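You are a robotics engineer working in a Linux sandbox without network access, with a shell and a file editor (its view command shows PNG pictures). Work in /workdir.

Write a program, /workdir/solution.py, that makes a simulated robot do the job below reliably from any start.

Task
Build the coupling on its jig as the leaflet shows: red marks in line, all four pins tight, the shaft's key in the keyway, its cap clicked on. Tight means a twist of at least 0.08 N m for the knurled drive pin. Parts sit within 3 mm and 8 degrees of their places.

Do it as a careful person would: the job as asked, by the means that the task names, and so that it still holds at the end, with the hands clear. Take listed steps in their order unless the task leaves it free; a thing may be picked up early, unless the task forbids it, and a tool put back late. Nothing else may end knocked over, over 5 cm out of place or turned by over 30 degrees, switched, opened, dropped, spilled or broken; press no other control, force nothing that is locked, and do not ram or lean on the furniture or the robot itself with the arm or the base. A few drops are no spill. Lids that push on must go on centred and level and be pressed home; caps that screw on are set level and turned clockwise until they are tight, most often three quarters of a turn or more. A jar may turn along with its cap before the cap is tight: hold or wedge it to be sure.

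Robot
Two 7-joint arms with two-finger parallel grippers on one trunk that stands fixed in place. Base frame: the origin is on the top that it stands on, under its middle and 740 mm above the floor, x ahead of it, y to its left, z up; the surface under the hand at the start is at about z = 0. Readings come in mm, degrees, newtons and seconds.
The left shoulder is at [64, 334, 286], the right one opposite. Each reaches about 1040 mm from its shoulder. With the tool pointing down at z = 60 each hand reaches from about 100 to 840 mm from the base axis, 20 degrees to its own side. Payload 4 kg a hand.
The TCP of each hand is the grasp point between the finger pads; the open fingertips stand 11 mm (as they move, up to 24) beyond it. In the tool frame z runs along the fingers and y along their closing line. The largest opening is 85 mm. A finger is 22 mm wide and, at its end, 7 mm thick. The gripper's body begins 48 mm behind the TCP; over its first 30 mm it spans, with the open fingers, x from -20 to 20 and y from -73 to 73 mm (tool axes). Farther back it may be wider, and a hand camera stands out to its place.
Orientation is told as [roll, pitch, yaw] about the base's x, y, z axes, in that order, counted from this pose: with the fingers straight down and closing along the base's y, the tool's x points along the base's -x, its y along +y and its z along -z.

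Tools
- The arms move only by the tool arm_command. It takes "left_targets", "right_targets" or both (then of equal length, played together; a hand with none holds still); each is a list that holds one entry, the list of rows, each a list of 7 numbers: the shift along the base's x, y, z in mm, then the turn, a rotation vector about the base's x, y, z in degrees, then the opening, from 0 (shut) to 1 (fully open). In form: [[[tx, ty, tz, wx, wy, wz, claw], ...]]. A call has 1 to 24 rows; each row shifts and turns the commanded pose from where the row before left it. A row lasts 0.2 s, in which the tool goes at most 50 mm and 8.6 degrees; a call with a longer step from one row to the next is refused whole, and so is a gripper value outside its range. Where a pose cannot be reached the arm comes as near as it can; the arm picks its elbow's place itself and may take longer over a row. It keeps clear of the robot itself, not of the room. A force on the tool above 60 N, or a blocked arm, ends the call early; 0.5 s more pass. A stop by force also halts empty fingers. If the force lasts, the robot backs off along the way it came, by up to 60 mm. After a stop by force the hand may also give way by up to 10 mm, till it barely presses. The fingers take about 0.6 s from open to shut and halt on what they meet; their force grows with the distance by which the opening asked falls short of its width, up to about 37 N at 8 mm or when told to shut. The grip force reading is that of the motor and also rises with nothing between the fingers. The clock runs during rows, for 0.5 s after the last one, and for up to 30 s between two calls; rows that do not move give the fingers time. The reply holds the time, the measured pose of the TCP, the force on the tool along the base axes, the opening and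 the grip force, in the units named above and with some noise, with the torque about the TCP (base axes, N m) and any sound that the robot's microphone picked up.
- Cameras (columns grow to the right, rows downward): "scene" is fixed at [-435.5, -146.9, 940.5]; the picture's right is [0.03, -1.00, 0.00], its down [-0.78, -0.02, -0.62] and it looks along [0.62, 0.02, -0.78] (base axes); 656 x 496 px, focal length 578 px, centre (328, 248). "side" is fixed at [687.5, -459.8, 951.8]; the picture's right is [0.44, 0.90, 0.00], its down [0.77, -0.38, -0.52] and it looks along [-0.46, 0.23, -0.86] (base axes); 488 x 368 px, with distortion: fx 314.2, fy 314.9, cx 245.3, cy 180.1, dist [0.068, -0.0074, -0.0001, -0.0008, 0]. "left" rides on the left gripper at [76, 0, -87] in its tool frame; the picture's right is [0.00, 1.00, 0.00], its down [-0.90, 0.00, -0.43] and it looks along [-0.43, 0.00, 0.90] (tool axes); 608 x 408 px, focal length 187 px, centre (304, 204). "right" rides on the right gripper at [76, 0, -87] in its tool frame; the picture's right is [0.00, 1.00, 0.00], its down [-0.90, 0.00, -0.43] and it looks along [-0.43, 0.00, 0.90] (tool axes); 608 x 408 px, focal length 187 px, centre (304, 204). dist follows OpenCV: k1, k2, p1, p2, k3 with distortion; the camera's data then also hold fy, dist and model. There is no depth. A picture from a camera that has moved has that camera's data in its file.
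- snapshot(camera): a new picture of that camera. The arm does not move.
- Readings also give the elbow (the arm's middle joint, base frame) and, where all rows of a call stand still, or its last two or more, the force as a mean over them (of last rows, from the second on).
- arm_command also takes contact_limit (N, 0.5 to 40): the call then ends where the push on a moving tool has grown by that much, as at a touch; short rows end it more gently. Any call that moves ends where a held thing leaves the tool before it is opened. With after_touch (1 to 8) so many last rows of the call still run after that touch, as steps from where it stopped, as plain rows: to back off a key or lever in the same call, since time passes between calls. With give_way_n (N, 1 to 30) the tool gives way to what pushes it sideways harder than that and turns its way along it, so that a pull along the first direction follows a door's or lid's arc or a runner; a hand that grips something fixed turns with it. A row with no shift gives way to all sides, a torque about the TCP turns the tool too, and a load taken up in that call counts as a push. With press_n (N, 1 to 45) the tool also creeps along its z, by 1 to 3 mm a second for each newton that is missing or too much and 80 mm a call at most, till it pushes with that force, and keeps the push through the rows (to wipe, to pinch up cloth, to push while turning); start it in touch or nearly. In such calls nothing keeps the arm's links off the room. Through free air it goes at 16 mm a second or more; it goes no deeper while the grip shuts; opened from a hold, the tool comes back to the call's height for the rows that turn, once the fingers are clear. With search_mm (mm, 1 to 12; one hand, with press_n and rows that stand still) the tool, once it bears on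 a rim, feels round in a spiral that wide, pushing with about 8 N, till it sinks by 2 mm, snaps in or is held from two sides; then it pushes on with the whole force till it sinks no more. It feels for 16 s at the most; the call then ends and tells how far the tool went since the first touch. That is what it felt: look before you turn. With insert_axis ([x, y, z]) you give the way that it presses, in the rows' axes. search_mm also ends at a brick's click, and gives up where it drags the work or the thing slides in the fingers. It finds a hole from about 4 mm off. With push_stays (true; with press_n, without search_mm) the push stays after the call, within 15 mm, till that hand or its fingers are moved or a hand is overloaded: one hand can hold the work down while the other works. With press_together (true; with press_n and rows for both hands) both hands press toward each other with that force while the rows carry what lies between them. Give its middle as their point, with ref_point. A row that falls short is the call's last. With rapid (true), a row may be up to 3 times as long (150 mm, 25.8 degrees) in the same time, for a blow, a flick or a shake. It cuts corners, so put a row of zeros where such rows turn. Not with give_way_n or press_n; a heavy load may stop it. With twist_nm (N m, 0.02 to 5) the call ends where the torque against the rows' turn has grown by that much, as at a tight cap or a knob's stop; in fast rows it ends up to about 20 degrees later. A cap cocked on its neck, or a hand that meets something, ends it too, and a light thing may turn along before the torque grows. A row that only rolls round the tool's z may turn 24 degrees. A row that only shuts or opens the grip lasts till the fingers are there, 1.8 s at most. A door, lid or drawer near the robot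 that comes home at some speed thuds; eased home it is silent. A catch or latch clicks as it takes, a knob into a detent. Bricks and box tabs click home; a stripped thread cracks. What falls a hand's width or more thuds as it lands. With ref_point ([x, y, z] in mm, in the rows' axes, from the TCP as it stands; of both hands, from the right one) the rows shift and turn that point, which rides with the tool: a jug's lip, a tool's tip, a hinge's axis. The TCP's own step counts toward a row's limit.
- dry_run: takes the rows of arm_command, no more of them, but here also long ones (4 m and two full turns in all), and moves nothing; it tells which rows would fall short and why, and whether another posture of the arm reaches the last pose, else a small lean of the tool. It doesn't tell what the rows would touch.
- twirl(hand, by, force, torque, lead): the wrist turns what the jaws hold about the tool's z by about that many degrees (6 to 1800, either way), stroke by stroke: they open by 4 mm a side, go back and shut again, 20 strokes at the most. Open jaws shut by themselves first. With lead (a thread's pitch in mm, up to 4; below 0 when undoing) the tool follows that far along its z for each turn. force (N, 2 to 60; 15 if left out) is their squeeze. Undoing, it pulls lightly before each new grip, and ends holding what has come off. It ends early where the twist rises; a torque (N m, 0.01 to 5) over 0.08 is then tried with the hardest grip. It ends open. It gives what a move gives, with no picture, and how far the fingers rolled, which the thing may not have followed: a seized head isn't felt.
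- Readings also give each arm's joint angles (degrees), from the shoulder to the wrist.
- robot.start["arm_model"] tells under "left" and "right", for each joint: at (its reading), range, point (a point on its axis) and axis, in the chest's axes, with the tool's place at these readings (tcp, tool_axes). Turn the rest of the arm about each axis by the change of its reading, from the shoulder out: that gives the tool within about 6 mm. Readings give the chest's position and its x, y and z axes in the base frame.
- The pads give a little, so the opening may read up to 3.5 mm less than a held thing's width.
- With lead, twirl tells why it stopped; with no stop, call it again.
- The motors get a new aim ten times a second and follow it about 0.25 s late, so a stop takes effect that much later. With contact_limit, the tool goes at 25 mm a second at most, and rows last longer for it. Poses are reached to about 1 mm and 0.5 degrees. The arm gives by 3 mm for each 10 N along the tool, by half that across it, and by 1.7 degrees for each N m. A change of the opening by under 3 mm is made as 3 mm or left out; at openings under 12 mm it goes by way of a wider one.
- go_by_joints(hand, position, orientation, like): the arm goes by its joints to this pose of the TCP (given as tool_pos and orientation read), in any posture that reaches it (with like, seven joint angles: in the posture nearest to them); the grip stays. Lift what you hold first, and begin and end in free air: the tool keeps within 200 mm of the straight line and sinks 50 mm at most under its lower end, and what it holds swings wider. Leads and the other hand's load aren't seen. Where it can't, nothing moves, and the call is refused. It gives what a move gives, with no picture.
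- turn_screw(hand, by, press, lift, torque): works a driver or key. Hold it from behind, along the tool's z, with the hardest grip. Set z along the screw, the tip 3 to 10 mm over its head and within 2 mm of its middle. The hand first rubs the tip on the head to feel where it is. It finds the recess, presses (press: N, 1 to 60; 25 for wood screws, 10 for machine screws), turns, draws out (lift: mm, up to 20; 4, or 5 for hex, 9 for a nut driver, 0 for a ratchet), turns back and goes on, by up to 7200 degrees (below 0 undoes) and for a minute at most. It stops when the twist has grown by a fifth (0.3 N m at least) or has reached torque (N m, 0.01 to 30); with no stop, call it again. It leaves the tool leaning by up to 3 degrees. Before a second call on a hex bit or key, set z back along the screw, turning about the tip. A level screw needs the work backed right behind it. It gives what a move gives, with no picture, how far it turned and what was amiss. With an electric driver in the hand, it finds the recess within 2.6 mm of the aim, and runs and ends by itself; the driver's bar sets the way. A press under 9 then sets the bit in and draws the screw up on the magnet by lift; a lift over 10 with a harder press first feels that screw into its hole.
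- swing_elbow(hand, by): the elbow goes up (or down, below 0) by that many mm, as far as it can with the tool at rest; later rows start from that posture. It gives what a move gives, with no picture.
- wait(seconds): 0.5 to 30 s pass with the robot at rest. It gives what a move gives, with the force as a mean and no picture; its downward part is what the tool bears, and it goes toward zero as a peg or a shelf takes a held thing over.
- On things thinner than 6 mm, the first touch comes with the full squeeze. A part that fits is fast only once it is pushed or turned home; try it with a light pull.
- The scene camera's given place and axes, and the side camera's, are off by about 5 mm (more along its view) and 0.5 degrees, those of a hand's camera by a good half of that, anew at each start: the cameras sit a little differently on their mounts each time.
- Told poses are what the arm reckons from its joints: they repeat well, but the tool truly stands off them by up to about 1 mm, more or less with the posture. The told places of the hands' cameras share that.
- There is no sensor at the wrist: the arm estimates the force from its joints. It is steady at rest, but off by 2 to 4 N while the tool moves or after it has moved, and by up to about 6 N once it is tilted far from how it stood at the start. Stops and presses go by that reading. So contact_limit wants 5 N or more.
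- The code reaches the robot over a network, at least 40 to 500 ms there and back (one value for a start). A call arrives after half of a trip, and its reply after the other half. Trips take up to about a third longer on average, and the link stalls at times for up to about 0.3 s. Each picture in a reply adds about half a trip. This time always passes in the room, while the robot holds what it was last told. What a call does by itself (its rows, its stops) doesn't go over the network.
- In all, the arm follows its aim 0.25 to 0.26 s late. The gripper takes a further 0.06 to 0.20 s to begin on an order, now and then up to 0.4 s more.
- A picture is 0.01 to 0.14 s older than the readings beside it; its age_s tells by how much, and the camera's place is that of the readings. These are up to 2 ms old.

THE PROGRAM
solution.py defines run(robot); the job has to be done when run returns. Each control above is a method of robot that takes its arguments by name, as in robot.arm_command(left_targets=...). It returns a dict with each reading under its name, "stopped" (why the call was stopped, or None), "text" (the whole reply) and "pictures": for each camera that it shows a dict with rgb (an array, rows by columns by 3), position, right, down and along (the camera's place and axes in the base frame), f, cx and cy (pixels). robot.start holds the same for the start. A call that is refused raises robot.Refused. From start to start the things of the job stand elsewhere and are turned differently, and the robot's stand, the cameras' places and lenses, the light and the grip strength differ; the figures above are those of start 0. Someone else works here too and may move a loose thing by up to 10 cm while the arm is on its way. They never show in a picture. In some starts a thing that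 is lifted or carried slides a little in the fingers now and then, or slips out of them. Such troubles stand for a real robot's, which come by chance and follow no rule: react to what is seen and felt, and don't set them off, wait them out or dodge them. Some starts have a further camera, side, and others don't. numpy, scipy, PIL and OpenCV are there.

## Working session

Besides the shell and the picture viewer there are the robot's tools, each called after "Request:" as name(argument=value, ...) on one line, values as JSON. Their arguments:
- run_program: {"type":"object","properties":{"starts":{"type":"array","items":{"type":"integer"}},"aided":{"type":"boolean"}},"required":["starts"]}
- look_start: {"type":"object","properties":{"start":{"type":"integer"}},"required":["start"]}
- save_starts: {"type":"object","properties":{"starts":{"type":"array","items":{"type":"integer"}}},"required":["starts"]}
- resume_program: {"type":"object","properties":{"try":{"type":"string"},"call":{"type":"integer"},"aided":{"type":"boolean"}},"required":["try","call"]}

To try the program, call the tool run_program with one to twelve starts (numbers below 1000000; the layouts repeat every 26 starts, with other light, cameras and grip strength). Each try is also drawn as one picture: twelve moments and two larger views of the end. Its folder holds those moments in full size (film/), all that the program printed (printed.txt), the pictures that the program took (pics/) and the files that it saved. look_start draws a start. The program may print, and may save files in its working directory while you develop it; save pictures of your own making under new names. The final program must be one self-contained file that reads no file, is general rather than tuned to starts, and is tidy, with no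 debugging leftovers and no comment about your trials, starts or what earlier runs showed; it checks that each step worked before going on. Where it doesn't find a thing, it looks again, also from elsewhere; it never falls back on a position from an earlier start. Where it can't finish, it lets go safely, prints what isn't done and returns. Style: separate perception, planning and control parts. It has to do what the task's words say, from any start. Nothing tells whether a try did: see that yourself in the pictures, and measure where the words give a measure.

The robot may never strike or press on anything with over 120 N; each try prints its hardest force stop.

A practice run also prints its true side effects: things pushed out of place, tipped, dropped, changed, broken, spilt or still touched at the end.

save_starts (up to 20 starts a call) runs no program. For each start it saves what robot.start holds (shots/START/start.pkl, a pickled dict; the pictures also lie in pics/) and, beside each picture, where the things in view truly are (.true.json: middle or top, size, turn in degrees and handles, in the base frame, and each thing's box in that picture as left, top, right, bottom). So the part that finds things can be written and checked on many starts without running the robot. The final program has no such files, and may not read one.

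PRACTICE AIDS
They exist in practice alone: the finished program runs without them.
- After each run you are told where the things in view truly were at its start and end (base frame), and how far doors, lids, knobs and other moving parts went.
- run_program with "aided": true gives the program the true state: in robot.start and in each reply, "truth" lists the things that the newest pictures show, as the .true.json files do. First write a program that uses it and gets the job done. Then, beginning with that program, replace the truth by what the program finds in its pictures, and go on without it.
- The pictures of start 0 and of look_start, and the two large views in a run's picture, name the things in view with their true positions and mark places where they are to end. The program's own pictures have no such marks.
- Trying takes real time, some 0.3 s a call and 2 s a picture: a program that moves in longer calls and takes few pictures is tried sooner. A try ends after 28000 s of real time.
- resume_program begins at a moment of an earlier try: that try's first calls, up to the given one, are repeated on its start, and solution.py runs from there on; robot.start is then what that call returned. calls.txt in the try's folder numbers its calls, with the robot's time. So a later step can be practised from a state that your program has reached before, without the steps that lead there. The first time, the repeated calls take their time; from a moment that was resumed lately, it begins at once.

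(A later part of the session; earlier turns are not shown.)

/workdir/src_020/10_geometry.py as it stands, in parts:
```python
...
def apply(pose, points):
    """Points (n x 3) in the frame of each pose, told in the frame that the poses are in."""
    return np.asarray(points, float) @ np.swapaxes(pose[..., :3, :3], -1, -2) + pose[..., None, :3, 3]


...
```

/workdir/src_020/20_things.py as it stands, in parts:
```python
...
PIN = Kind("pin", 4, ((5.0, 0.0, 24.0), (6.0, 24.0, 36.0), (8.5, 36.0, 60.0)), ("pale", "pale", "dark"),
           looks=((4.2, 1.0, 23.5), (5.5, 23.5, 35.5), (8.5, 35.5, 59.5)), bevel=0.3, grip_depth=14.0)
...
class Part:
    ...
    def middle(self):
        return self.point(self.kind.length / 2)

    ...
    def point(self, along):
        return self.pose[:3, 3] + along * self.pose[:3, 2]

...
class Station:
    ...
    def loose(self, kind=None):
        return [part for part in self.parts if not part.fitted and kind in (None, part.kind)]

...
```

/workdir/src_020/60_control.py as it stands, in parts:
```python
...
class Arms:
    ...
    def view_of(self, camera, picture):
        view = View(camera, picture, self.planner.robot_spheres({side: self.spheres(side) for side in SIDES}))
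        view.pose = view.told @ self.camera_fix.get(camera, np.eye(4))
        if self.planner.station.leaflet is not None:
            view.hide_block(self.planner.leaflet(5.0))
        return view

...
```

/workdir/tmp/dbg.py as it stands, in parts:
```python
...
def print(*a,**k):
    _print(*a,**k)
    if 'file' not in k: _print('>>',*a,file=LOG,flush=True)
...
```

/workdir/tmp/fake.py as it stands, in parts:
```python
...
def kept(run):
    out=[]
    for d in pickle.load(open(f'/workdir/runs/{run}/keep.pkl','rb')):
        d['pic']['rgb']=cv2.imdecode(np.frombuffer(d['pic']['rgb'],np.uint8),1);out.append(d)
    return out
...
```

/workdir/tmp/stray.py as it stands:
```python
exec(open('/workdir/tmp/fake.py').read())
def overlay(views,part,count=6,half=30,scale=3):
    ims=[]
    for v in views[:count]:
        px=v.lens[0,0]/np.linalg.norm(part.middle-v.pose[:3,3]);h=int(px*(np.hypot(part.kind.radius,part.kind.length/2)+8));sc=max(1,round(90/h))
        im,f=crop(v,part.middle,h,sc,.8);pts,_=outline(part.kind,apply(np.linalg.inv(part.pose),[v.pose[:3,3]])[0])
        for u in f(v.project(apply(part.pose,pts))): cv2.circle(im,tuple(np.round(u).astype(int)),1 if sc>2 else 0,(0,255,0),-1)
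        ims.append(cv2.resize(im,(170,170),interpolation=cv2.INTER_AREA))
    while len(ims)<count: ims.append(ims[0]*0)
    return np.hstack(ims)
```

Request:
run_program(starts=[11,15,16,17,18,20,21,22,23,24,25,6], aided=true)

```text
start 11: the program ran to its end; ended at 2305 s after 601 calls; force stops 0; side effects: none; picture: runs/023_start11/film.png
truly, at the start (base frame, mm): buffer bush middle [239.0, 366.0, 12.0], turned 160.0 degrees; buffer bush middle [338.0, 166.0, 12.0], turned 100.0 degrees; buffer bush middle [96.0, 236.0, 12.0], turned -107.0 degrees; buffer bush middle [270.0, 46.0, 12.0], turned -168.0 degrees; centring spigot middle [294.0, 226.0, 17.0], turned 80.0 degrees; bronze spacer middle [258.0, 422.0, 5.0], turned 86.0 degrees; coupling flange middle [256.0, 588.0, 15.0], turned -139.0 degrees; keyed shaft middle [30.0, 219.0, 38.0], turned -26.0 degrees; shaft cap middle [213.0, 136.0, 9.0], turned -78.0 degrees; knurled drive pin middle [333.0, 299.0, 9.0], turned -48.0 degrees; knurled drive pin middle [256.0, -155.0, 9.0], turned 40.0 degrees; knurled drive pin middle [49.0, 159.0, 9.0], turned -138.0 degrees; knurled drive pin middle [295.0, 112.0, 9.0], turned 41.0 degrees; leaflet middle [493.0, 179.0, 133.0], turned -84.0 degrees; buffer box middle [600.0, 690.0, 26.0], turned -82.0 degrees
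truly, at the end (base frame, mm): buffer bush middle [231.0, 262.0, 58.0], turned 75.0 degrees; buffer bush middle [169.0, 199.0, 58.0], turned 135.0 degrees; buffer bush middle [169.0, 261.0, 58.0], turned -134.0 degrees; buffer bush middle [231.0, 199.0, 58.0], turned 135.0 degrees; centring spigot middle [200.0, 230.0, 63.0], turned 78.0 degrees; bronze spacer middle [200.0, 230.0, 67.0], turned 99.0 degrees; coupling flange middle [200.0, 231.0, 87.0], turned -90.0 degrees; keyed shaft middle [199.0, 231.0, 118.0], turned -89.0 degrees; shaft cap middle [201.0, 231.0, 150.0], turned -45.0 degrees; knurled drive pin middle [231.0, 200.0, 80.0], turned -68.0 degrees; knurled drive pin middle [231.0, 262.0, 80.0], turned -27.0 degrees; knurled drive pin middle [169.0, 262.0, 80.0], turned -21.0 degrees; knurled drive pin middle [169.0, 199.0, 80.0], turned -90.0 degrees
put in pin 4: the right arm was stopped on its way: stopped (right hand): the held thing left the tool; the commanded pose is now the measured one
The pin was found again.
The coupling is built.

start 15: the program ran to its end; ended at 2089 s after 604 calls; force stops 0; side effects: none; picture: runs/023_start15/film.png
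truly, at the start (base frame, mm): buffer bush middle [314.0, -290.0, 12.0], turned -153.0 degrees; buffer bush middle [215.0, -448.0, 12.0], turned -123.0 degrees; buffer bush middle [-15.0, -343.0, 12.0], turned 170.0 degrees; buffer bush middle [98.0, -127.0, 12.0], turned 149.0 degrees; centring spigot middle [215.0, 53.0, 17.0], turned -97.0 degrees; bronze spacer middle [341.0, -153.0, 5.0], turned -69.0 degrees; coupling flange middle [266.0, 189.0, 15.0], turned -18.0 degrees; keyed shaft middle [104.0, 166.0, 38.0], turned -54.0 degrees; shaft cap middle [123.0, -60.0, 9.0], turned 137.0 degrees; knurled drive pin middle [182.0, -326.0, 9.0], turned -125.0 degrees; knurled drive pin middle [-26.0, -425.0, 9.0], turned 158.0 degrees; knurled drive pin middle [241.0, -276.0, 9.0], turned -12.0 degrees; knurled drive pin middle [30.0, -152.0, 9.0], turned 171.0 degrees; leaflet middle [522.0, -266.0, 133.0], turned -87.0 degrees; coupling carton middle [590.0, -690.0, 65.0], turned -93.0 degrees
truly, at the end (base frame, mm): buffer bush middle [232.0, -201.0, 58.0], turned -105.0 degrees; buffer bush middle [231.0, -138.0, 58.0], turned -75.0 degrees; buffer bush middle [169.0, -139.0, 58.0], turned -105.0 degrees; buffer bush middle [169.0, -201.0, 58.0], turned 104.0 degrees; centring spigot middle [200.0, -170.0, 63.0], turned -99.0 degrees; bronze spacer middle [200.0, -170.0, 67.0], turned -98.0 degrees; coupling flange middle [200.0, -170.0, 87.0], turned -90.0 degrees; keyed shaft middle [199.0, -169.0, 118.0], turned -90.0 degrees; shaft cap middle [200.0, -169.0, 150.0], turned 123.0 degrees; knurled drive pin middle [231.0, -138.0, 80.0], turned 112.0 degrees; knurled drive pin middle [231.0, -201.0, 80.0], turned 55.0 degrees; knurled drive pin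 middle [169.0, -139.0, 80.0], turned 180.0 degrees; knurled drive pin middle [169.0, -201.0, 80.0], turned 88.0 degrees
The coupling is built.

start 16: the program ran to its end; ended at 2219 s after 556 calls; force stops 0; side effects: none; picture: runs/023_start16/film.png
truly, at the start (base frame, mm): buffer bush middle [493.0, -384.0, 12.0], turned -141.0 degrees; buffer bush middle [285.0, -353.0, 12.0], turned -150.0 degrees; buffer bush middle [582.0, -344.0, 12.0], turned -44.0 degrees; buffer bush middle [425.0, -227.0, 12.0], turned 25.0 degrees; centring spigot middle [48.0, -117.0, 17.0], turned 17.0 degrees; bronze spacer middle [313.0, -128.0, 5.0], turned 120.0 degrees; coupling flange middle [191.0, 74.0, 15.0], turned -77.0 degrees; keyed shaft middle [231.0, -144.0, 38.0], turned 179.0 degrees; shaft cap middle [181.0, -280.0, 9.0], turned -3.0 degrees; knurled drive pin middle [570.0, -415.0, 9.0], turned 99.0 degrees; knurled drive pin middle [456.0, -354.0, 9.0], turned 33.0 degrees; knurled drive pin middle [548.0, -529.0, 9.0], turned 88.0 degrees; knurled drive pin middle [426.0, -297.0, 9.0], turned -145.0 degrees; leaflet middle [626.0, -119.0, 133.0], turned -51.0 degrees
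truly, at the end (base frame, mm): buffer bush middle [376.0, -262.0, 58.0], turned -120.0 degrees; buffer bush middle [288.0, -261.0, 58.0], turned 125.0 degrees; buffer bush middle [333.0, -218.0, 58.0], turned -89.0 degrees; buffer bush middle [332.0, -305.0, 58.0], turned 30.0 degrees; centring spigot middle [332.0, -262.0, 63.0], turned 74.0 degrees; bronze spacer middle [332.0, -262.0, 67.0], turned 121.0 degrees; coupling flange middle [332.0, -262.0, 87.0], turned -46.0 degrees; keyed shaft middle [331.0, -263.0, 118.0], turned -48.0 degrees; shaft cap middle [333.0, -262.0, 150.0], turned 13.0 degrees; knurled drive pin middle [333.0, -218.0, 80.0], turned 116.0 degrees; knurled drive pin middle [376.0, -262.0, 80.0], turned -49.0 degrees; knurled drive pin middle [332.0, -306.0, 80.0], turned -78.0 degrees; knurled drive pin middle [288.0, -261.0, 80.0], turned -175.0 degrees; buffer box middle [290.0, 346.0, 26.0], turned -37.0 degrees
put in pin 2: the pin did not go in
The coupling is built.

start 17: the program ran to its end; ended at 1640 s after 456 calls; force stops 0; side effects: none; picture: runs/023_start17/film.png
truly, at the start (base frame, mm): buffer bush middle [337.0, 54.0, 12.0], turned 156.0 degrees; buffer bush middle [200.0, 249.0, 12.0], turned -93.0 degrees; buffer bush middle [295.0, -159.0, 12.0], turned -61.0 degrees; buffer bush middle [269.0, -109.0, 12.0], turned 51.0 degrees; centring spigot middle [-4.0, 113.0, 17.0], turned 136.0 degrees; bronze spacer middle [297.0, 299.0, 5.0], turned -149.0 degrees; coupling flange middle [399.0, 472.0, 15.0], turned -27.0 degrees; keyed shaft middle [291.0, 206.0, 38.0], turned 16.0 degrees; shaft cap middle [58.0, 71.0, 9.0], turned -49.0 degrees; knurled drive pin middle [80.0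, -139.0, 9.0], turned 126.0 degrees; knurled drive pin middle [122.0, 142.0, 13.0], turned -176.0 degrees; knurled drive pin middle [239.0, -186.0, 9.0], turned -124.0 degrees; knurled drive pin middle [234.0, -275.0, 9.0], turned -5.0 degrees; leaflet middle [491.0, 141.0, 133.0], turned -85.0 degrees; coupling carton middle [590.0, -390.0, 65.0], turned -93.0 degrees
truly, at the end (base frame, mm): buffer bush middle [169.0, 99.0, 58.0], turned -128.0 degrees; buffer bush middle [231.0, 99.0, 58.0], turned -45.0 degrees; buffer bush middle [169.0, 161.0, 58.0], turned -92.0 degrees; buffer bush middle [231.0, 161.0, 58.0], turned 160.0 degrees; centring spigot middle [200.0, 130.0, 63.0], turned 30.0 degrees; bronze spacer middle [200.0, 130.0, 67.0], turned -74.0 degrees; coupling flange middle [220.0, 23.0, 23.0], turned -111.0 degrees; keyed shaft middle [291.0, 206.0, 38.0], turned 16.0 degrees; shaft cap middle [58.0, 71.0, 9.0], turned -49.0 degrees; knurled drive pin middle [169.0, 161.0, 77.0], turned -144.0 degrees; knurled drive pin middle [231.0, 99.0, 77.0], turned -46.0 degrees; knurled drive pin middle [168.0, 87.0, 75.0], turned -102.0 degrees; knurled drive pin middle [357.0, 282.0, 9.0], turned -13.0 degrees
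put in bush 1: the right arm was stopped on its way: stopped (right hand): the held thing left the tool; the commanded pose is now the measured one
The bush was found again.
put in pin 4: the hand did not get hold of the pin
put in pin 4: the hand did not get hold of the pin
tighten pin 1: a pin did not come tight
tighten pin 1: a pin did not come tight
tighten pin 1: a pin did not come tight
tighten pin 1: a pin did not come tight
tighten pin 1: a pin did not come tight
tighten pin 1: a pin did not come tight
Not done: tighten pin 1; tighten pin 2; tighten pin 3; tighten pin 4; put in the shaft, key in the keyway; click on the cap

start 18: the program ran to its end; ended at 1726 s after 527 calls; force stops 0; side effects: none; picture: runs/023_start18/film.png
truly, at the start (base frame, mm): buffer bush middle [458.0, -288.0, 12.0], turned -13.0 degrees; buffer bush middle [648.0, -336.0, 12.0], turned 90.0 degrees; buffer bush middle [457.0, -556.0, 12.0], turned -119.0 degrees; buffer bush middle [562.0, -408.0, 12.0], turned 26.0 degrees; centring spigot middle [121.0, -378.0, 17.0], turned 82.0 degrees; bronze spacer middle [235.0, -369.0, 5.0], turned 159.0 degrees; coupling flange middle [244.0, -37.0, 15.0], turned -29.0 degrees; keyed shaft middle [457.0, -222.0, 38.0], turned -85.0 degrees; shaft cap middle [378.0, -135.0, 9.0], turned -158.0 degrees; knurled drive pin middle [334.0, -530.0, 9.0], turned -125.0 degrees; knurled drive pin middle [446.0, -366.0, 9.0], turned 144.0 degrees; knurled drive pin middle [532.0, -316.0, 9.0], turned -7.0 degrees; knurled drive pin middle [302.0, -347.0, 9.0], turned -56.0 degrees; leaflet middle [574.0, -28.0, 133.0], turned -30.0 degrees
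truly, at the end (base frame, mm): buffer bush middle [332.0, -305.0, 58.0], turned 29.0 degrees; buffer bush middle [288.0, -261.0, 58.0], turned -180.0 degrees; buffer bush middle [332.0, -217.0, 58.0], turned -30.0 degrees; buffer bush middle [376.0, -261.0, 58.0], turned 90.0 degrees; centring spigot middle [332.0, -262.0, 63.0], turned -155.0 degrees; bronze spacer middle [332.0, -262.0, 67.0], turned 113.0 degrees; coupling flange middle [332.0, -262.0, 87.0], turned -45.0 degrees; keyed shaft middle [331.0, -263.0, 118.0], turned -44.0 degrees; shaft cap middle [332.0, -262.0, 150.0], turned 155.0 degrees; knurled drive pin middle [376.0, -262.0, 80.0], turned -14.0 degrees; knurled drive pin middle [332.0, -306.0, 80.0], turned -90.0 degrees; knurled drive pin middle [332.0, -218.0, 80.0], turned 99.0 degrees; knurled drive pin middle [288.0, -262.0, 80.0], turned -176.0 degrees; buffer box middle [290.0, 346.0, 26.0], turned -37.0 degrees
The coupling is built.

start 20: the program ran to its end; ended at 2430 s after 596 calls; force stops 0; side effects: none; picture: runs/023_start20/film.png
truly, at the start (base frame, mm): buffer bush middle [361.0, 39.0, 12.0], turned 14.0 degrees; buffer bush middle [324.0, 107.0, 12.0], turned -85.0 degrees; buffer bush middle [370.0, 183.0, 12.0], turned 15.0 degrees; buffer bush middle [210.0, -295.0, 12.0], turned 19.0 degrees; centring spigot middle [307.0, 306.0, 17.0], turned -163.0 degrees; bronze spacer middle [118.0, 213.0, 5.0], turned -74.0 degrees; coupling flange middle [200.0, 497.0, 15.0], turned -177.0 degrees; keyed shaft middle [119.0, 382.0, 38.0], turned -115.0 degrees; shaft cap middle [283.0, 213.0, 9.0], turned 109.0 degrees; knurled drive pin middle [287.0, -339.0, 9.0], turned -118.0 degrees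; knurled drive pin middle [232.0, -224.0, 9.0], turned 38.0 degrees; knurled drive pin middle [143.0, -189.0, 9.0], turned 134.0 degrees; knurled drive pin middle [135.0, 31.0, 9.0], turned 163.0 degrees; leaflet middle [555.0, 4.0, 133.0], turned -95.0 degrees; coupling carton middle [640.0, -440.0, 65.0], turned -93.0 degrees
truly, at the end (base frame, mm): buffer bush middle [219.0, 49.0, 58.0], turned 45.0 degrees; buffer bush middle [281.0, 111.0, 58.0], turned -75.0 degrees; buffer bush middle [281.0, 49.0, 58.0], turned 75.0 degrees; buffer bush middle [219.0, 111.0, 58.0], turned 15.0 degrees; centring spigot middle [250.0, 80.0, 63.0], turned 139.0 degrees; coupling flange middle [250.0, 80.0, 87.0], turned -90.0 degrees; keyed shaft middle [248.0, 80.0, 118.0], turned -89.0 degrees; shaft cap middle [250.0, 80.0, 150.0], turned 110.0 degrees; knurled drive pin middle [219.0, 49.0, 80.0], turned -106.0 degrees; knurled drive pin middle [219.0, 111.0, 80.0], turned -60.0 degrees; knurled drive pin middle [281.0, 111.0, 80.0], turned 56.0 degrees; knurled drive pin middle [281.0, 49.0, 80.0], turned -62.0 degrees
The coupling is built.

start 21: the program ran to its end; ended at 1990 s after 565 calls; force stops 0; side effects: none; picture: runs/023_start21/film.png
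truly, at the start (base frame, mm): buffer bush middle [231.0, -121.0, 12.0], turned 102.0 degrees; buffer bush middle [366.0, -230.0, 12.0], turned 142.0 degrees; buffer bush middle [426.0, -361.0, 12.0], turned -33.0 degrees; buffer bush middle [477.0, -477.0, 12.0], turned 73.0 degrees; centring spigot middle [19.0, -194.0, 17.0], turned 137.0 degrees; bronze spacer middle [141.0, -426.0, 5.0], turned 175.0 degrees; coupling flange middle [71.0, 153.0, 15.0], turned -118.0 degrees; keyed shaft middle [209.0, -78.0, 38.0], turned -137.0 degrees; shaft cap middle [-29.0, -174.0, 9.0], turned 174.0 degrees; knurled drive pin middle [226.0, -506.0, 9.0], turned -119.0 degrees; knurled drive pin middle [262.0, -376.0, 9.0], turned -41.0 degrees; knurled drive pin middle [556.0, -487.0, 9.0], turned -146.0 degrees; knurled drive pin middle [330.0, -541.0, 9.0], turned 119.0 degrees; leaflet middle [532.0, -85.0, 133.0], turned -36.0 degrees
truly, at the end (base frame, mm): buffer bush middle [306.0, -261.0, 58.0], turned 30.0 degrees; buffer bush middle [262.0, -218.0, 58.0], turned 0.0 degrees; buffer bush middle [218.0, -262.0, 58.0], turned 30.0 degrees; bronze spacer middle [262.0, -262.0, 67.0], turned 86.0 degrees; coupling flange middle [262.0, -262.0, 87.0], turned -45.0 degrees; keyed shaft middle [261.0, -263.0, 118.0], turned -43.0 degrees; shaft cap middle [262.0, -262.0, 150.0], turned -127.0 degrees; knurled drive pin middle [262.0, -218.0, 80.0], turned 93.0 degrees; knurled drive pin middle [218.0, -262.0, 80.0], turned 138.0 degrees; knurled drive pin middle [262.0, -306.0, 80.0], turned -63.0 degrees; knurled drive pin middle [306.0, -262.0, 80.0], turned 13.0 degrees; buffer box middle [219.0, 346.0, 26.0], turned -37.0 degrees
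The coupling is built.

start 22: the program ran to its end; ended at 2074 s after 648 calls; force stops 0; side effects: none; picture: runs/023_start22/film.png
truly, at the start (base frame, mm): buffer bush middle [159.0, 39.0, 12.0], turned 16.0 degrees; buffer bush middle [117.0, 71.0, 12.0], turned 180.0 degrees; buffer bush middle [221.0, -36.0, 12.0], turned 141.0 degrees; buffer bush middle [164.0, -19.0, 12.0], turned -102.0 degrees; centring spigot middle [399.0, 420.0, 17.0], turned -9.0 degrees; bronze spacer middle [331.0, 454.0, 5.0], turned -110.0 degrees; coupling flange middle [66.0, 541.0, 15.0], turned 15.0 degrees; keyed shaft middle [25.0, 244.0, 38.0], turned -144.0 degrees; shaft cap middle [277.0, 249.0, 9.0], turned -29.0 degrees; knurled drive pin middle [160.0, -78.0, 9.0], turned 16.0 degrees; knurled drive pin middle [182.0, 273.0, 14.0], turned 86.0 degrees; knurled drive pin middle [228.0, 18.0, 9.0], turned -26.0 degrees; knurled drive pin middle [17.0, 148.0, 9.0], turned -109.0 degrees; buffer box middle [550.0, 640.0, 26.0], turned -82.0 degrees; leaflet middle [462.0, 131.0, 133.0], turned -75.0 degrees
truly, at the end (base frame, mm): buffer bush middle [119.0, 149.0, 58.0], turned -15.0 degrees; buffer bush middle [119.0, 212.0, 58.0], turned 135.0 degrees; buffer bush middle [181.0, 149.0, 58.0], turned 105.0 degrees; buffer bush middle [181.0, 212.0, 58.0], turned -76.0 degrees; centring spigot middle [150.0, 180.0, 63.0], turned -67.0 degrees; bronze spacer middle [150.0, 180.0, 67.0], turned 83.0 degrees; coupling flange middle [150.0, 181.0, 87.0], turned -90.0 degrees; keyed shaft middle [148.0, 181.0, 118.0], turned -92.0 degrees; shaft cap middle [150.0, 181.0, 150.0], turned 15.0 degrees; knurled drive pin middle [119.0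, 212.0, 80.0], turned 171.0 degrees; knurled drive pin middle [119.0, 150.0, 80.0], turned -93.0 degrees; knurled drive pin middle [181.0, 149.0, 80.0], turned -28.0 degrees; knurled drive pin middle [181.0, 211.0, 80.0], turned 110.0 degrees
The coupling is built.

start 23: the program ran to its end; ended at 2233 s after 570 calls; force stops 0; side effects: none; picture: runs/023_start23/film.png
truly, at the start (base frame, mm): buffer bush middle [529.0, -290.0, 12.0], turned -70.0 degrees; buffer bush middle [268.0, -158.0, 12.0], turned 71.0 degrees; buffer bush middle [444.0, -208.0, 12.0], turned -101.0 degrees; buffer bush middle [487.0, -628.0, 12.0], turned -92.0 degrees; centring spigot middle [156.0, -266.0, 17.0], turned -97.0 degrees; bronze spacer middle [291.0, -100.0, 5.0], turned -56.0 degrees; coupling flange middle [105.0, 125.0, 15.0], turned 12.0 degrees; keyed shaft middle [395.0, -129.0, 38.0], turned 137.0 degrees; shaft cap middle [184.0, -339.0, 9.0], turned 153.0 degrees; knurled drive pin middle [530.0, -427.0, 9.0], turned 8.0 degrees; knurled drive pin middle [333.0, -132.0, 9.0], turned 43.0 degrees; knurled drive pin middle [389.0, -330.0, 14.0], turned -28.0 degrees; knurled drive pin middle [469.0, -351.0, 9.0], turned -70.0 degrees; leaflet middle [525.0, -41.0, 133.0], turned -39.0 degrees
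truly, at the end (base frame, mm): buffer bush middle [332.0, -217.0, 58.0], turned -50.0 degrees; buffer bush middle [333.0, -305.0, 58.0], turned -119.0 degrees; buffer bush middle [289.0, -262.0, 58.0], turned 60.0 degrees; centring spigot middle [332.0, -262.0, 63.0], turned -98.0 degrees; bronze spacer middle [332.0, -262.0, 67.0], turned -129.0 degrees; coupling flange middle [333.0, -262.0, 87.0], turned -45.0 degrees; keyed shaft middle [331.0, -263.0, 118.0], turned -44.0 degrees; shaft cap middle [332.0, -262.0, 150.0], turned 170.0 degrees; knurled drive pin middle [377.0, -261.0, 80.0], turned -3.0 degrees; knurled drive pin middle [289.0, -262.0, 80.0], turned 141.0 degrees; knurled drive pin middle [333.0, -306.0, 80.0], turned -101.0 degrees; knurled drive pin middle [332.0, -218.0, 80.0], turned 142.0 degrees; buffer box middle [290.0, 346.0, 26.0], turned -37.0 degrees
put in pin 3: the pin did not go in
The coupling is built.

start 24: the program did not end by itself; ended at 177 s after 57 calls; force stops 0; side effects: none; picture: runs/023_start24/film.png
truly, at the start (base frame, mm): buffer bush middle [34.0, 94.0, 12.0], turned -161.0 degrees; buffer bush middle [134.0, 355.0, 12.0], turned 133.0 degrees; buffer bush middle [139.0, -97.0, 12.0], turned -163.0 degrees; buffer bush middle [237.0, -177.0, 12.0], turned -37.0 degrees; centring spigot middle [353.0, 246.0, 17.0], turned 39.0 degrees; bronze spacer middle [170.0, 496.0, 5.0], turned -32.0 degrees; coupling flange middle [148.0, 647.0, 15.0], turned 123.0 degrees; keyed shaft middle [419.0, 131.0, 38.0], turned 70.0 degrees; shaft cap middle [112.0, 247.0, 9.0], turned 102.0 degrees; knurled drive pin middle [215.0, 268.0, 14.0], turned 124.0 degrees; knurled drive pin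 middle [273.0, 271.0, 14.0], turned 80.0 degrees; knurled drive pin middle [403.0, -98.0, 9.0], turned -37.0 degrees; knurled drive pin middle [262.0, 21.0, 9.0], turned 86.0 degrees; leaflet middle [582.0, 201.0, 133.0], turned -86.0 degrees; buffer box middle [650.0, 640.0, 26.0], turned -82.0 degrees
truly, at the end (base frame, mm): buffer bush middle [34.0, 94.0, 12.0], turned -161.0 degrees; buffer bush middle [134.0, 355.0, 12.0], turned 133.0 degrees; buffer bush middle [139.0, -97.0, 12.0], turned -163.0 degrees; buffer bush middle [237.0, -177.0, 12.0], turned -37.0 degrees; centring spigot middle [353.0, 246.0, 17.0], turned 39.0 degrees; bronze spacer middle [170.0, 496.0, 5.0], turned -32.0 degrees; coupling flange middle [148.0, 647.0, 15.0], turned 123.0 degrees; keyed shaft middle [419.0, 131.0, 38.0], turned 70.0 degrees; shaft cap middle [112.0, 247.0, 9.0], turned 102.0 degrees; knurled drive pin middle [215.0, 268.0, 14.0], turned 124.0 degrees; knurled drive pin middle [273.0, 271.0, 14.0], turned 80.0 degrees; knurled drive pin middle [403.0, -98.0, 9.0], turned -37.0 degrees; knurled drive pin middle [262.0, 21.0, 9.0], turned 86.0 degrees; leaflet middle [582.0, 201.0, 133.0], turned -86.0 degrees

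start 25: the program did not end by itself; ended at 146 s after 55 calls; force stops 0; side effects: none; picture: runs/023_start25/film.png
truly, at the start (base frame, mm): buffer bush middle [387.0, -116.0, 12.0], turned 177.0 degrees; buffer bush middle [520.0, -307.0, 12.0], turned -76.0 degrees; buffer bush middle [316.0, -393.0, 12.0], turned 95.0 degrees; buffer bush middle [586.0, -566.0, 12.0], turned 51.0 degrees; centring spigot middle [147.0, -74.0, 17.0], turned 60.0 degrees; bronze spacer middle [222.0, -392.0, 5.0], turned -117.0 degrees; coupling flange middle [88.0, 87.0, 15.0], turned 134.0 degrees; keyed shaft middle [2.0, -213.0, 38.0], turned -10.0 degrees; shaft cap middle [337.0, -133.0, 9.0], turned 128.0 degrees; knurled drive pin middle [496.0, -619.0, 9.0], turned 175.0 degrees; knurled drive pin middle [257.0, -131.0, 9.0], turned 111.0 degrees; knurled drive pin middle [463.0, -423.0, 9.0], turned -56.0 degrees; knurled drive pin middle [595.0, -389.0, 9.0], turned 82.0 degrees; leaflet middle [603.0, -63.0, 133.0], turned -31.0 degrees
truly, at the end (base frame, mm): buffer bush middle [387.0, -116.0, 12.0], turned 177.0 degrees; buffer bush middle [520.0, -307.0, 12.0], turned -76.0 degrees; buffer bush middle [316.0, -393.0, 12.0], turned 95.0 degrees; buffer bush middle [586.0, -566.0, 12.0], turned 51.0 degrees; centring spigot middle [147.0, -74.0, 17.0], turned 60.0 degrees; bronze spacer middle [222.0, -392.0, 5.0], turned -117.0 degrees; coupling flange middle [88.0, 87.0, 15.0], turned 134.0 degrees; keyed shaft middle [2.0, -213.0, 38.0], turned -10.0 degrees; shaft cap middle [337.0, -133.0, 9.0], turned 128.0 degrees; knurled drive pin middle [496.0, -619.0, 9.0], turned 175.0 degrees; knurled drive pin middle [257.0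, -131.0, 9.0], turned 111.0 degrees; knurled drive pin middle [463.0, -423.0, 9.0], turned -56.0 degrees; knurled drive pin middle [595.0, -389.0, 9.0], turned 82.0 degrees

start 6: the program did not end by itself; ended at 189 s after 58 calls; force stops 0; side effects: none; picture: runs/023_start6/film.png
truly, at the start (base frame, mm): buffer bush middle [264.0, -84.0, 12.0], turned 68.0 degrees; buffer bush middle [154.0, -100.0, 12.0], turned 38.0 degrees; buffer bush middle [130.0, -49.0, 12.0], turned -20.0 degrees; buffer bush middle [313.0, 85.0, 12.0], turned -10.0 degrees; centring spigot middle [143.0, 381.0, 17.0], turned -75.0 degrees; bronze spacer middle [334.0, 172.0, 5.0], turned 170.0 degrees; coupling flange middle [279.0, 659.0, 15.0], turned 94.0 degrees; keyed shaft middle [322.0, 389.0, 38.0], turned -133.0 degrees; shaft cap middle [300.0, 543.0, 9.0], turned 103.0 degrees; knurled drive pin middle [271.0, 74.0, 9.0], turned -158.0 degrees; knurled drive pin middle [-6.0, 105.0, 9.0], turned -166.0 degrees; knurled drive pin middle [139.0, 199.0, 9.0], turned -46.0 degrees; knurled drive pin middle [120.0, 110.0, 9.0], turned -70.0 degrees; leaflet middle [503.0, 169.0, 133.0], turned -90.0 degrees
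truly, at the end (base frame, mm): buffer bush middle [264.0, -84.0, 12.0], turned 68.0 degrees; buffer bush middle [154.0, -100.0, 12.0], turned 38.0 degrees; buffer bush middle [130.0, -49.0, 12.0], turned -20.0 degrees; buffer bush middle [313.0, 85.0, 12.0], turned -10.0 degrees; centring spigot middle [143.0, 381.0, 17.0], turned -75.0 degrees; bronze spacer middle [334.0, 172.0, 5.0], turned 170.0 degrees; coupling flange middle [279.0, 659.0, 15.0], turned 94.0 degrees; keyed shaft middle [322.0, 389.0, 38.0], turned -133.0 degrees; shaft cap middle [300.0, 543.0, 9.0], turned 103.0 degrees; knurled drive pin middle [271.0, 74.0, 9.0], turned -158.0 degrees; knurled drive pin middle [-6.0, 105.0, 9.0], turned -166.0 degrees; knurled drive pin middle [139.0, 199.0, 9.0], turned -46.0 degrees; knurled drive pin middle [120.0, 110.0, 9.0], turned -70.0 degrees; leaflet middle [503.0, 169.0, 133.0], turned -90.0 degrees
```

```bash
cd /workdir; for s in 24 25 6; do echo == $s; cat runs/023_start$s/printed.txt | tail -5; tail -3 runs/023_start$s/log.txt | cut -c1-200; tail -2 runs/023_start$s/calls.txt; ls runs/023_start$s; done; free -m; cat /sys/fs/cgroup/memory.max /sys/fs/cgroup/memory.peak /sys/fs/cgroup/memory.events 2>/dev/null; dmesg 2>/dev/null | tail -5; df -h /workdir | tail -1; ls -l --time-style=full-iso runs/023_*/log.txt runs/023_*/state_0.pkl | awk '{print $7,$9}'
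```

```text
== 24
   55 look right look_from
   56 176.4 <genexpr> go_by r  [185.9, 254.4, 213.1] [1.5, -0.5, 0.3] 85.1 
   57 look right look_from
56 176.4 s go_by_joints
57 176.5 s snapshot
calls.txt
film
film.png
log.txt
pics
printed.txt
solution.py
state_0.pkl
== 25
   53 144.5 <genexpr> go_by l  [27.0, -69.6, 264.8] [0.3, 0.9, -1.2] 85.1 
   54 145.8 <genexpr> go_by l  [-22.3, -88.9, 231.3] [1.1, 2.2, -0.9] 85.1 
   55 look left look_from
54 145.8 s go_by_joints
55 145.9 s snapshot
calls.txt
film
film.png
log.txt
pics
printed.txt
solution.py
state_0.pkl
== 6
   56 look right look_from
   57 188.5 <genexpr> go_by r  [190.0, 352.2, 213.3] [0.1, 0.3, 0.5] 85.2 
   58 look right look_from
57 188.5 s go_by_joints
58 188.6 s snapshot
calls.txt
film
film.png
log.txt
pics
printed.txt
solution.py
state_0.pkl
               total        used        free      shared  buff/cache   available
Mem:            3984         360        3276          13         576        3624
Swap:              0           0           0
/dev/vda        252G  4.2G   78G   6% /
06:21:03.231803938 runs/023_start11/log.txt
05:49:20.125911111 runs/023_start11/state_0.pkl
06:19:20.165833050 runs/023_start15/log.txt
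05:50:05.749578617 runs/023_start15/state_0.pkl
06:19:46.817528915 runs/023_start16/log.txt
05:49:42.999229258 runs/023_start16/state_0.pkl
06:15:33.009540314 runs/023_start17/log.txt
05:49:40.399130468 runs/023_start17/state_0.pkl
06:15:24.965540675 runs/023_start18/log.txt
05:49:53.628958723 runs/023_start18/state_0.pkl
06:20:43.101158802 runs/023_start20/log.txt
05:49:41.811161441 runs/023_start20/state_0.pkl
06:18:40.955469782 runs/023_start21/log.txt
05:50:06.133858152 runs/023_start21/state_0.pkl
06:19:38.847911975 runs/023_start22/log.txt
05:49:58.869818474 runs/023_start22/state_0.pkl
06:20:30.208211156 runs/023_start23/log.txt
05:49:41.888449703 runs/023_start23/state_0.pkl
05:52:17.673602977 runs/023_start24/log.txt
05:49:25.865889940 runs/023_start24/state_0.pkl
05:50:55.365606673 runs/023_start25/log.txt
05:49:25.505670149 runs/023_start25/state_0.pkl
05:52:19.097602913 runs/023_start6/log.txt
05:49:21.533623366 runs/023_start6/state_0.pkl
```

```bash
cd /workdir && awk '/STEP put on the flange/,/STEP put in pin 2/' runs/023_start17/log.txt | cut -c1-210 | head -70
```

```text
STEP put on the flange, red marks in line after call 201
TRANSFER flange [397.8 470.8  15. ] left  0 0 41.0 61.0 2.0 [-50.3  31.9 -38.1 117.8  30.4  40.2 131.6] [  3.5  19.3 -62.4 134.8  27.6  39.3 115.9]
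   202 757.4 set_opening arm_c l  [-64.4, 676.5, 448.3] [0.3, 0.0, 0.9] 61.2 
   203 761.9 <genexpr> go_by r  [513.1, -317.1, 295.8] [-0.9, -0.6, 0.6] 50.0 
   204 766.5 <genexpr> go_by r  [186.9, -675.0, 447.8] [0.8, 1.5, -0.2] 50.0 
   205 771.0 <genexpr> go_by l  [185.0, 720.4, 249.5] [-1.3, 0.5, 0.4] 61.2 
   206 775.4 <genexpr> go_by l  [398.0, 470.7, 97.4] [0.4, -1.1, 1.0] 61.2 
   207 look left confirm
     refine flange 0.71 err [-1.5 -0.   0. ] tilt 0/0 yaw 0
   208 778.3 move arm_c l  [397.2, 471.5, 67.9] [-0.4, -1.0, 0.3] 61.2 
   209 780.0 move arm_c l  [397.9, 472.5, 67.7] [-0.5, -0.8, 0.2] 61.2 
   210 782.9 move arm_c l {'contact_limit': 7.0} [397.6, 471.7, 37.2] [0.7, -0.4, 0.9] 61.2 
   211 784.6 set_opening arm_c l  [397.7, 471.9, 37.1] [1.5, -0.6, 1.1] 41.6 
   212 791.9 move arm_c l  [397.4, 472.0, 57.6] [0.2, -0.3, -3.6] 41.6 
   213 793.8 <genexpr> go_by l  [264.6, 389.3, 81.0] [-1.2, 0.3, -3.1] 41.6 
   214 796.0 <genexpr> go_by l  [346.2, 285.4, 133.9] [1.1, 0.1, -3.7] 41.6 
   215 798.6 <genexpr> go_by l  [200.1, 129.7, 133.7] [-0.6, -0.3, -3.4] 41.6 
   216 look left see_coupling
     in hand err [-0.9  0.7 -0.4] tilt 0/0 yaw 0 base [199.6 129.9] -180.0
   217 801.4 move arm_c l {'contact_limit': 7.0} [199.6, 130.1, 121.8] [1.0, -0.5, -3.3] 41.6 
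   218 804.1 move arm_c l {'contact_limit': 6.0} [200.0, 130.0, 109.4] [0.6, -1.2, -3.2] 41.6 
   219 805.6 set_opening arm_c l  [200.2, 129.7, 108.3] [0.4, -1.5, 0.1] 51.2 
   220 807.6 move arm_c l  [200.0, 129.4, 158.7] [0.5, 0.0, -0.7] 51.2 
   221 look left fit
     refine flange 0.69 err [-0.2 -0.2  0.3] tilt 0/0 yaw 0
STEP put in pin 1 after call 221
TRANSFER pin [123.  141.2  12.5] right stage -5 0 17.0 37.0 3.7 [86.8 40.6  0.  91.   4.5 51.9 44.3] [ 57.6  33.7   0.  119.3   0.   27.   32.4]
   222 822.8 set_opening arm_c r  [186.8, -675.0, 447.7] [0.9, 1.4, -0.2] 37.2 
   223 827.0 <genexpr> go_by l  [349.3, 510.0, 272.2] [0.2, -0.9, 0.6] 51.2 
   224 831.1 <genexpr> go_by l  [-64.8, 676.7, 447.8] [-0.1, -0.9, 0.1] 51.2 
   225 836.9 <genexpr> go_by r  [461.9, -280.0, 335.4] [0.0, 0.2, 0.6] 37.2 
   226 841.3 <genexpr> go_by r  [101.0, 75.4, 221.2] [1.1, 2.2, 1.2] 37.2 
   227 843.5 <genexpr> go_by r  [104.9, 159.7, 88.6] [0.1, 1.1, 0.5] 37.2 
   228 look right confirm
     refine pin 0.62 err [ 1.8 -0.2 -0.5] tilt 95/100
   229 846.3 move arm_c r  [107.9, 157.4, 58.8] [1.6, 2.5, 2.2] 37.2 
   230 847.9 move arm_c r  [107.1, 158.0, 59.1] [2.6, 2.1, 2.3] 37.2 
   231 850.9 move arm_c r {'contact_limit': 7.0} [109.4, 156.1, 28.7] [-1.0, 0.2, 0.5] 37.2 
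   232 852.5 set_opening arm_c r  [109.3, 156.0, 28.7] [-1.1, -0.6, 0.6] 16.8 
   233 884.6 move arm_c r  [109.1, 156.4, 109.9] [-0.4, 0.3, -1.0] 17.2 
   234 886.0 <genexpr> go_by r  [117.7, 128.8, 134.1] [1.7, 1.9, 1.8] 17.2 
   235 888.2 <genexpr> go_by r  [258.1, -19.1, 132.5] [-0.4, -0.7, 1.1] 17.2 
   236 890.0 <genexpr> go_by r  [261.0, -10.4, 48.3] [-1.5, 4.4, 5.7] 17.2 
   237 891.7 move arm_c r {'contact_limit': 7.0} [261.3, -9.0, 41.3] [0.2, 4.7, 8.8] 16.8 
   238 893.2 move arm_c r {'contact_limit': 7.0} [260.6, -12.0, 38.8] [1.6, 5.3, 7.7] 16.8 
   239 895.9 move arm_c r {'contact_limit': 6.0} [260.5, -11.8, 24.4] [-0.1, 4.3, 6.2] 16.8 
   240 897.8 set_opening arm_c r  [260.4, -12.3, 24.2] [-0.4, 1.3, 0.5] 26.0 
   241 899.8 move arm_c r  [260.0, -14.2, 71.3] [-0.1, 2.3, 1.0] 26.0 
TRANSFER pin [ 240.2 -188.2    8.5] left  45 -45 17.0 37.0 2.8 [ 39.1  46.5   0.  109.7 -73.3  47.2 146.8] [76.7 39.8  0.  97.6  9.3 86.8  8.9]
   242 917.2 set_opening arm_c l  [-64.5, 676.8, 447.5] [-0.2, -0.9, 0.3] 37.2 
   243 923.5 <genexpr> go_by r  [281.6, -226.8, 113.0] [0.6, 1.5, 1.3] 26.0 
   244 926.5 <genexpr> go_by r  [384.1, -468.2, 258.2] [2.2, 1.2, 1.2] 26.0 
   245 929.5 <genexpr> go_by r  [187.3, -674.8, 447.9] [1.5, 0.9, 2.2] 26.0 
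   246 934.2 <genexpr> go_by l  [246.0, 673.0, 363.3] [-0.2, -0.8, 0.4] 37.2 
   247 937.2 <genexpr> go_by l  [459.7, 447.8, 302.8] [0.4, -0.9, -0.3] 37.2 
   248 942.1 <genexpr> go_by l  [281.1, -61.0, 195.1] [-0.8, -1.0, -1.3] 37.2 
   249 944.0 <genexpr> go_by l  [278.4, -128.3, 69.6] [-0.5, -0.3, 0.0] 37.2 
   250 look left confirm
     refine pin 0.51 err [ 0.6 -1.4 -0.5] tilt 90/90
     refine pin 0.48 err [-0.5 -0.7 -0.5] tilt 90/90
   251 947.1 move arm_c l  [265.1, -144.6, 47.8] [-0.3, -0.7, -0.7] 37.2 
   252 948.6 move arm_c l  [266.2, -144.6, 48.8] [-0.7, -0.7, -0.7] 37.2 
   253 951.4 move arm_c l {'contact_limit': 7.0} [253.7, -163.6, 26.7] [-1.2, -0.7, -1.2] 37.2 
   254 952.9 move arm_c l  [254.5, -162.4, 28.1] [-0.3, -0.6, -0.9] 37.2 
   255 954.4 set_opening arm_c l  [254.7, -162.6, 28.2] [-0.3, -0.8, -0.3] 17.6 
   256 972.3 move arm_c l  [254.4, -163.3, 46.6] [-0.5, 0.0, -1.6] 17.6 
   257 975.1 <genexpr> go_by l  [235.5, -77.6, 43.3] [-0.8, -0.2, -2.0] 17.6 
   258 978.0 <genexpr> go_by l  [241.7, -65.0, 55.0] [-0.6, 0.8, -1.3] 17.6 
   259 980.9 <genexpr> go_by l  [227.6, -39.0, 74.0] [0.1, 1.6, -0.6] 17.6 
   260 984.1 <genexpr> go_by l  [190.1, -29.3, 76.2] [0.5, 0.6, 0.9] 17.6 
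```

```bash
cd /workdir && cat > tmp/t30.py <<'E'
exec(open('/workdir/tmp/stray.py').read())
K={d['n']:d for d in kept('023_start17')}
ims=[]
for n in [k for k in K if k>=221][:4]:
    d=K[n];v,st=view_of(d);print(n,[(t['name'][:9],t['centre'],t['tilt'],t['yaw']) for t in d['truth'] if 'flange' in t['name'] or ('pin' in t['name'] and t['centre'][1]>-60)])
    ims.append(cv2.resize(v.rgb,(540,362)))
d=K[228];v,st=view_of(d);p=[p for p in st.loose(PIN) if p.middle[1]>100][0];print(p.point(0),p.point(60),apply(np.linalg.inv(st.jig),[p.point(0),p.point(60)]))
cv2.imwrite('tmp/o.png',np.vstack([np.hstack(ims[:2]),np.hstack(ims[2:])])[...,::-1].astype(np.uint8))
E
python3 tmp/t30.py
```

```text
221 [('coupling ', [200.0, 130.0, 87.0], 0, -90.0), ('knurled d', [122.0, 142.0, 13.0], 100, -176.0)]
228 [('coupling ', [200.0, 130.0, 87.0], 0, -90.0), ('knurled d', [122.0, 142.0, 13.0], 100, -176.0)]
250 [('coupling ', [212.0, 131.0, 92.0], 14, -46.0), ('knurled d', [260.0, -30.0, 9.0], 90, -180.0)]
263 [('coupling ', [212.0, 131.0, 92.0], 14, -46.0), ('knurled d', [260.0, -30.0, 9.0], 90, -180.0), ('knurled d', [170.0, 99.0, 132.0], 1, -89.0)]
[143.76 119.71  15.02] [102.24 162.72   9.94] [[ 56.8    9.73  15.02]
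 [ 98.3  -33.3    9.94]]
```

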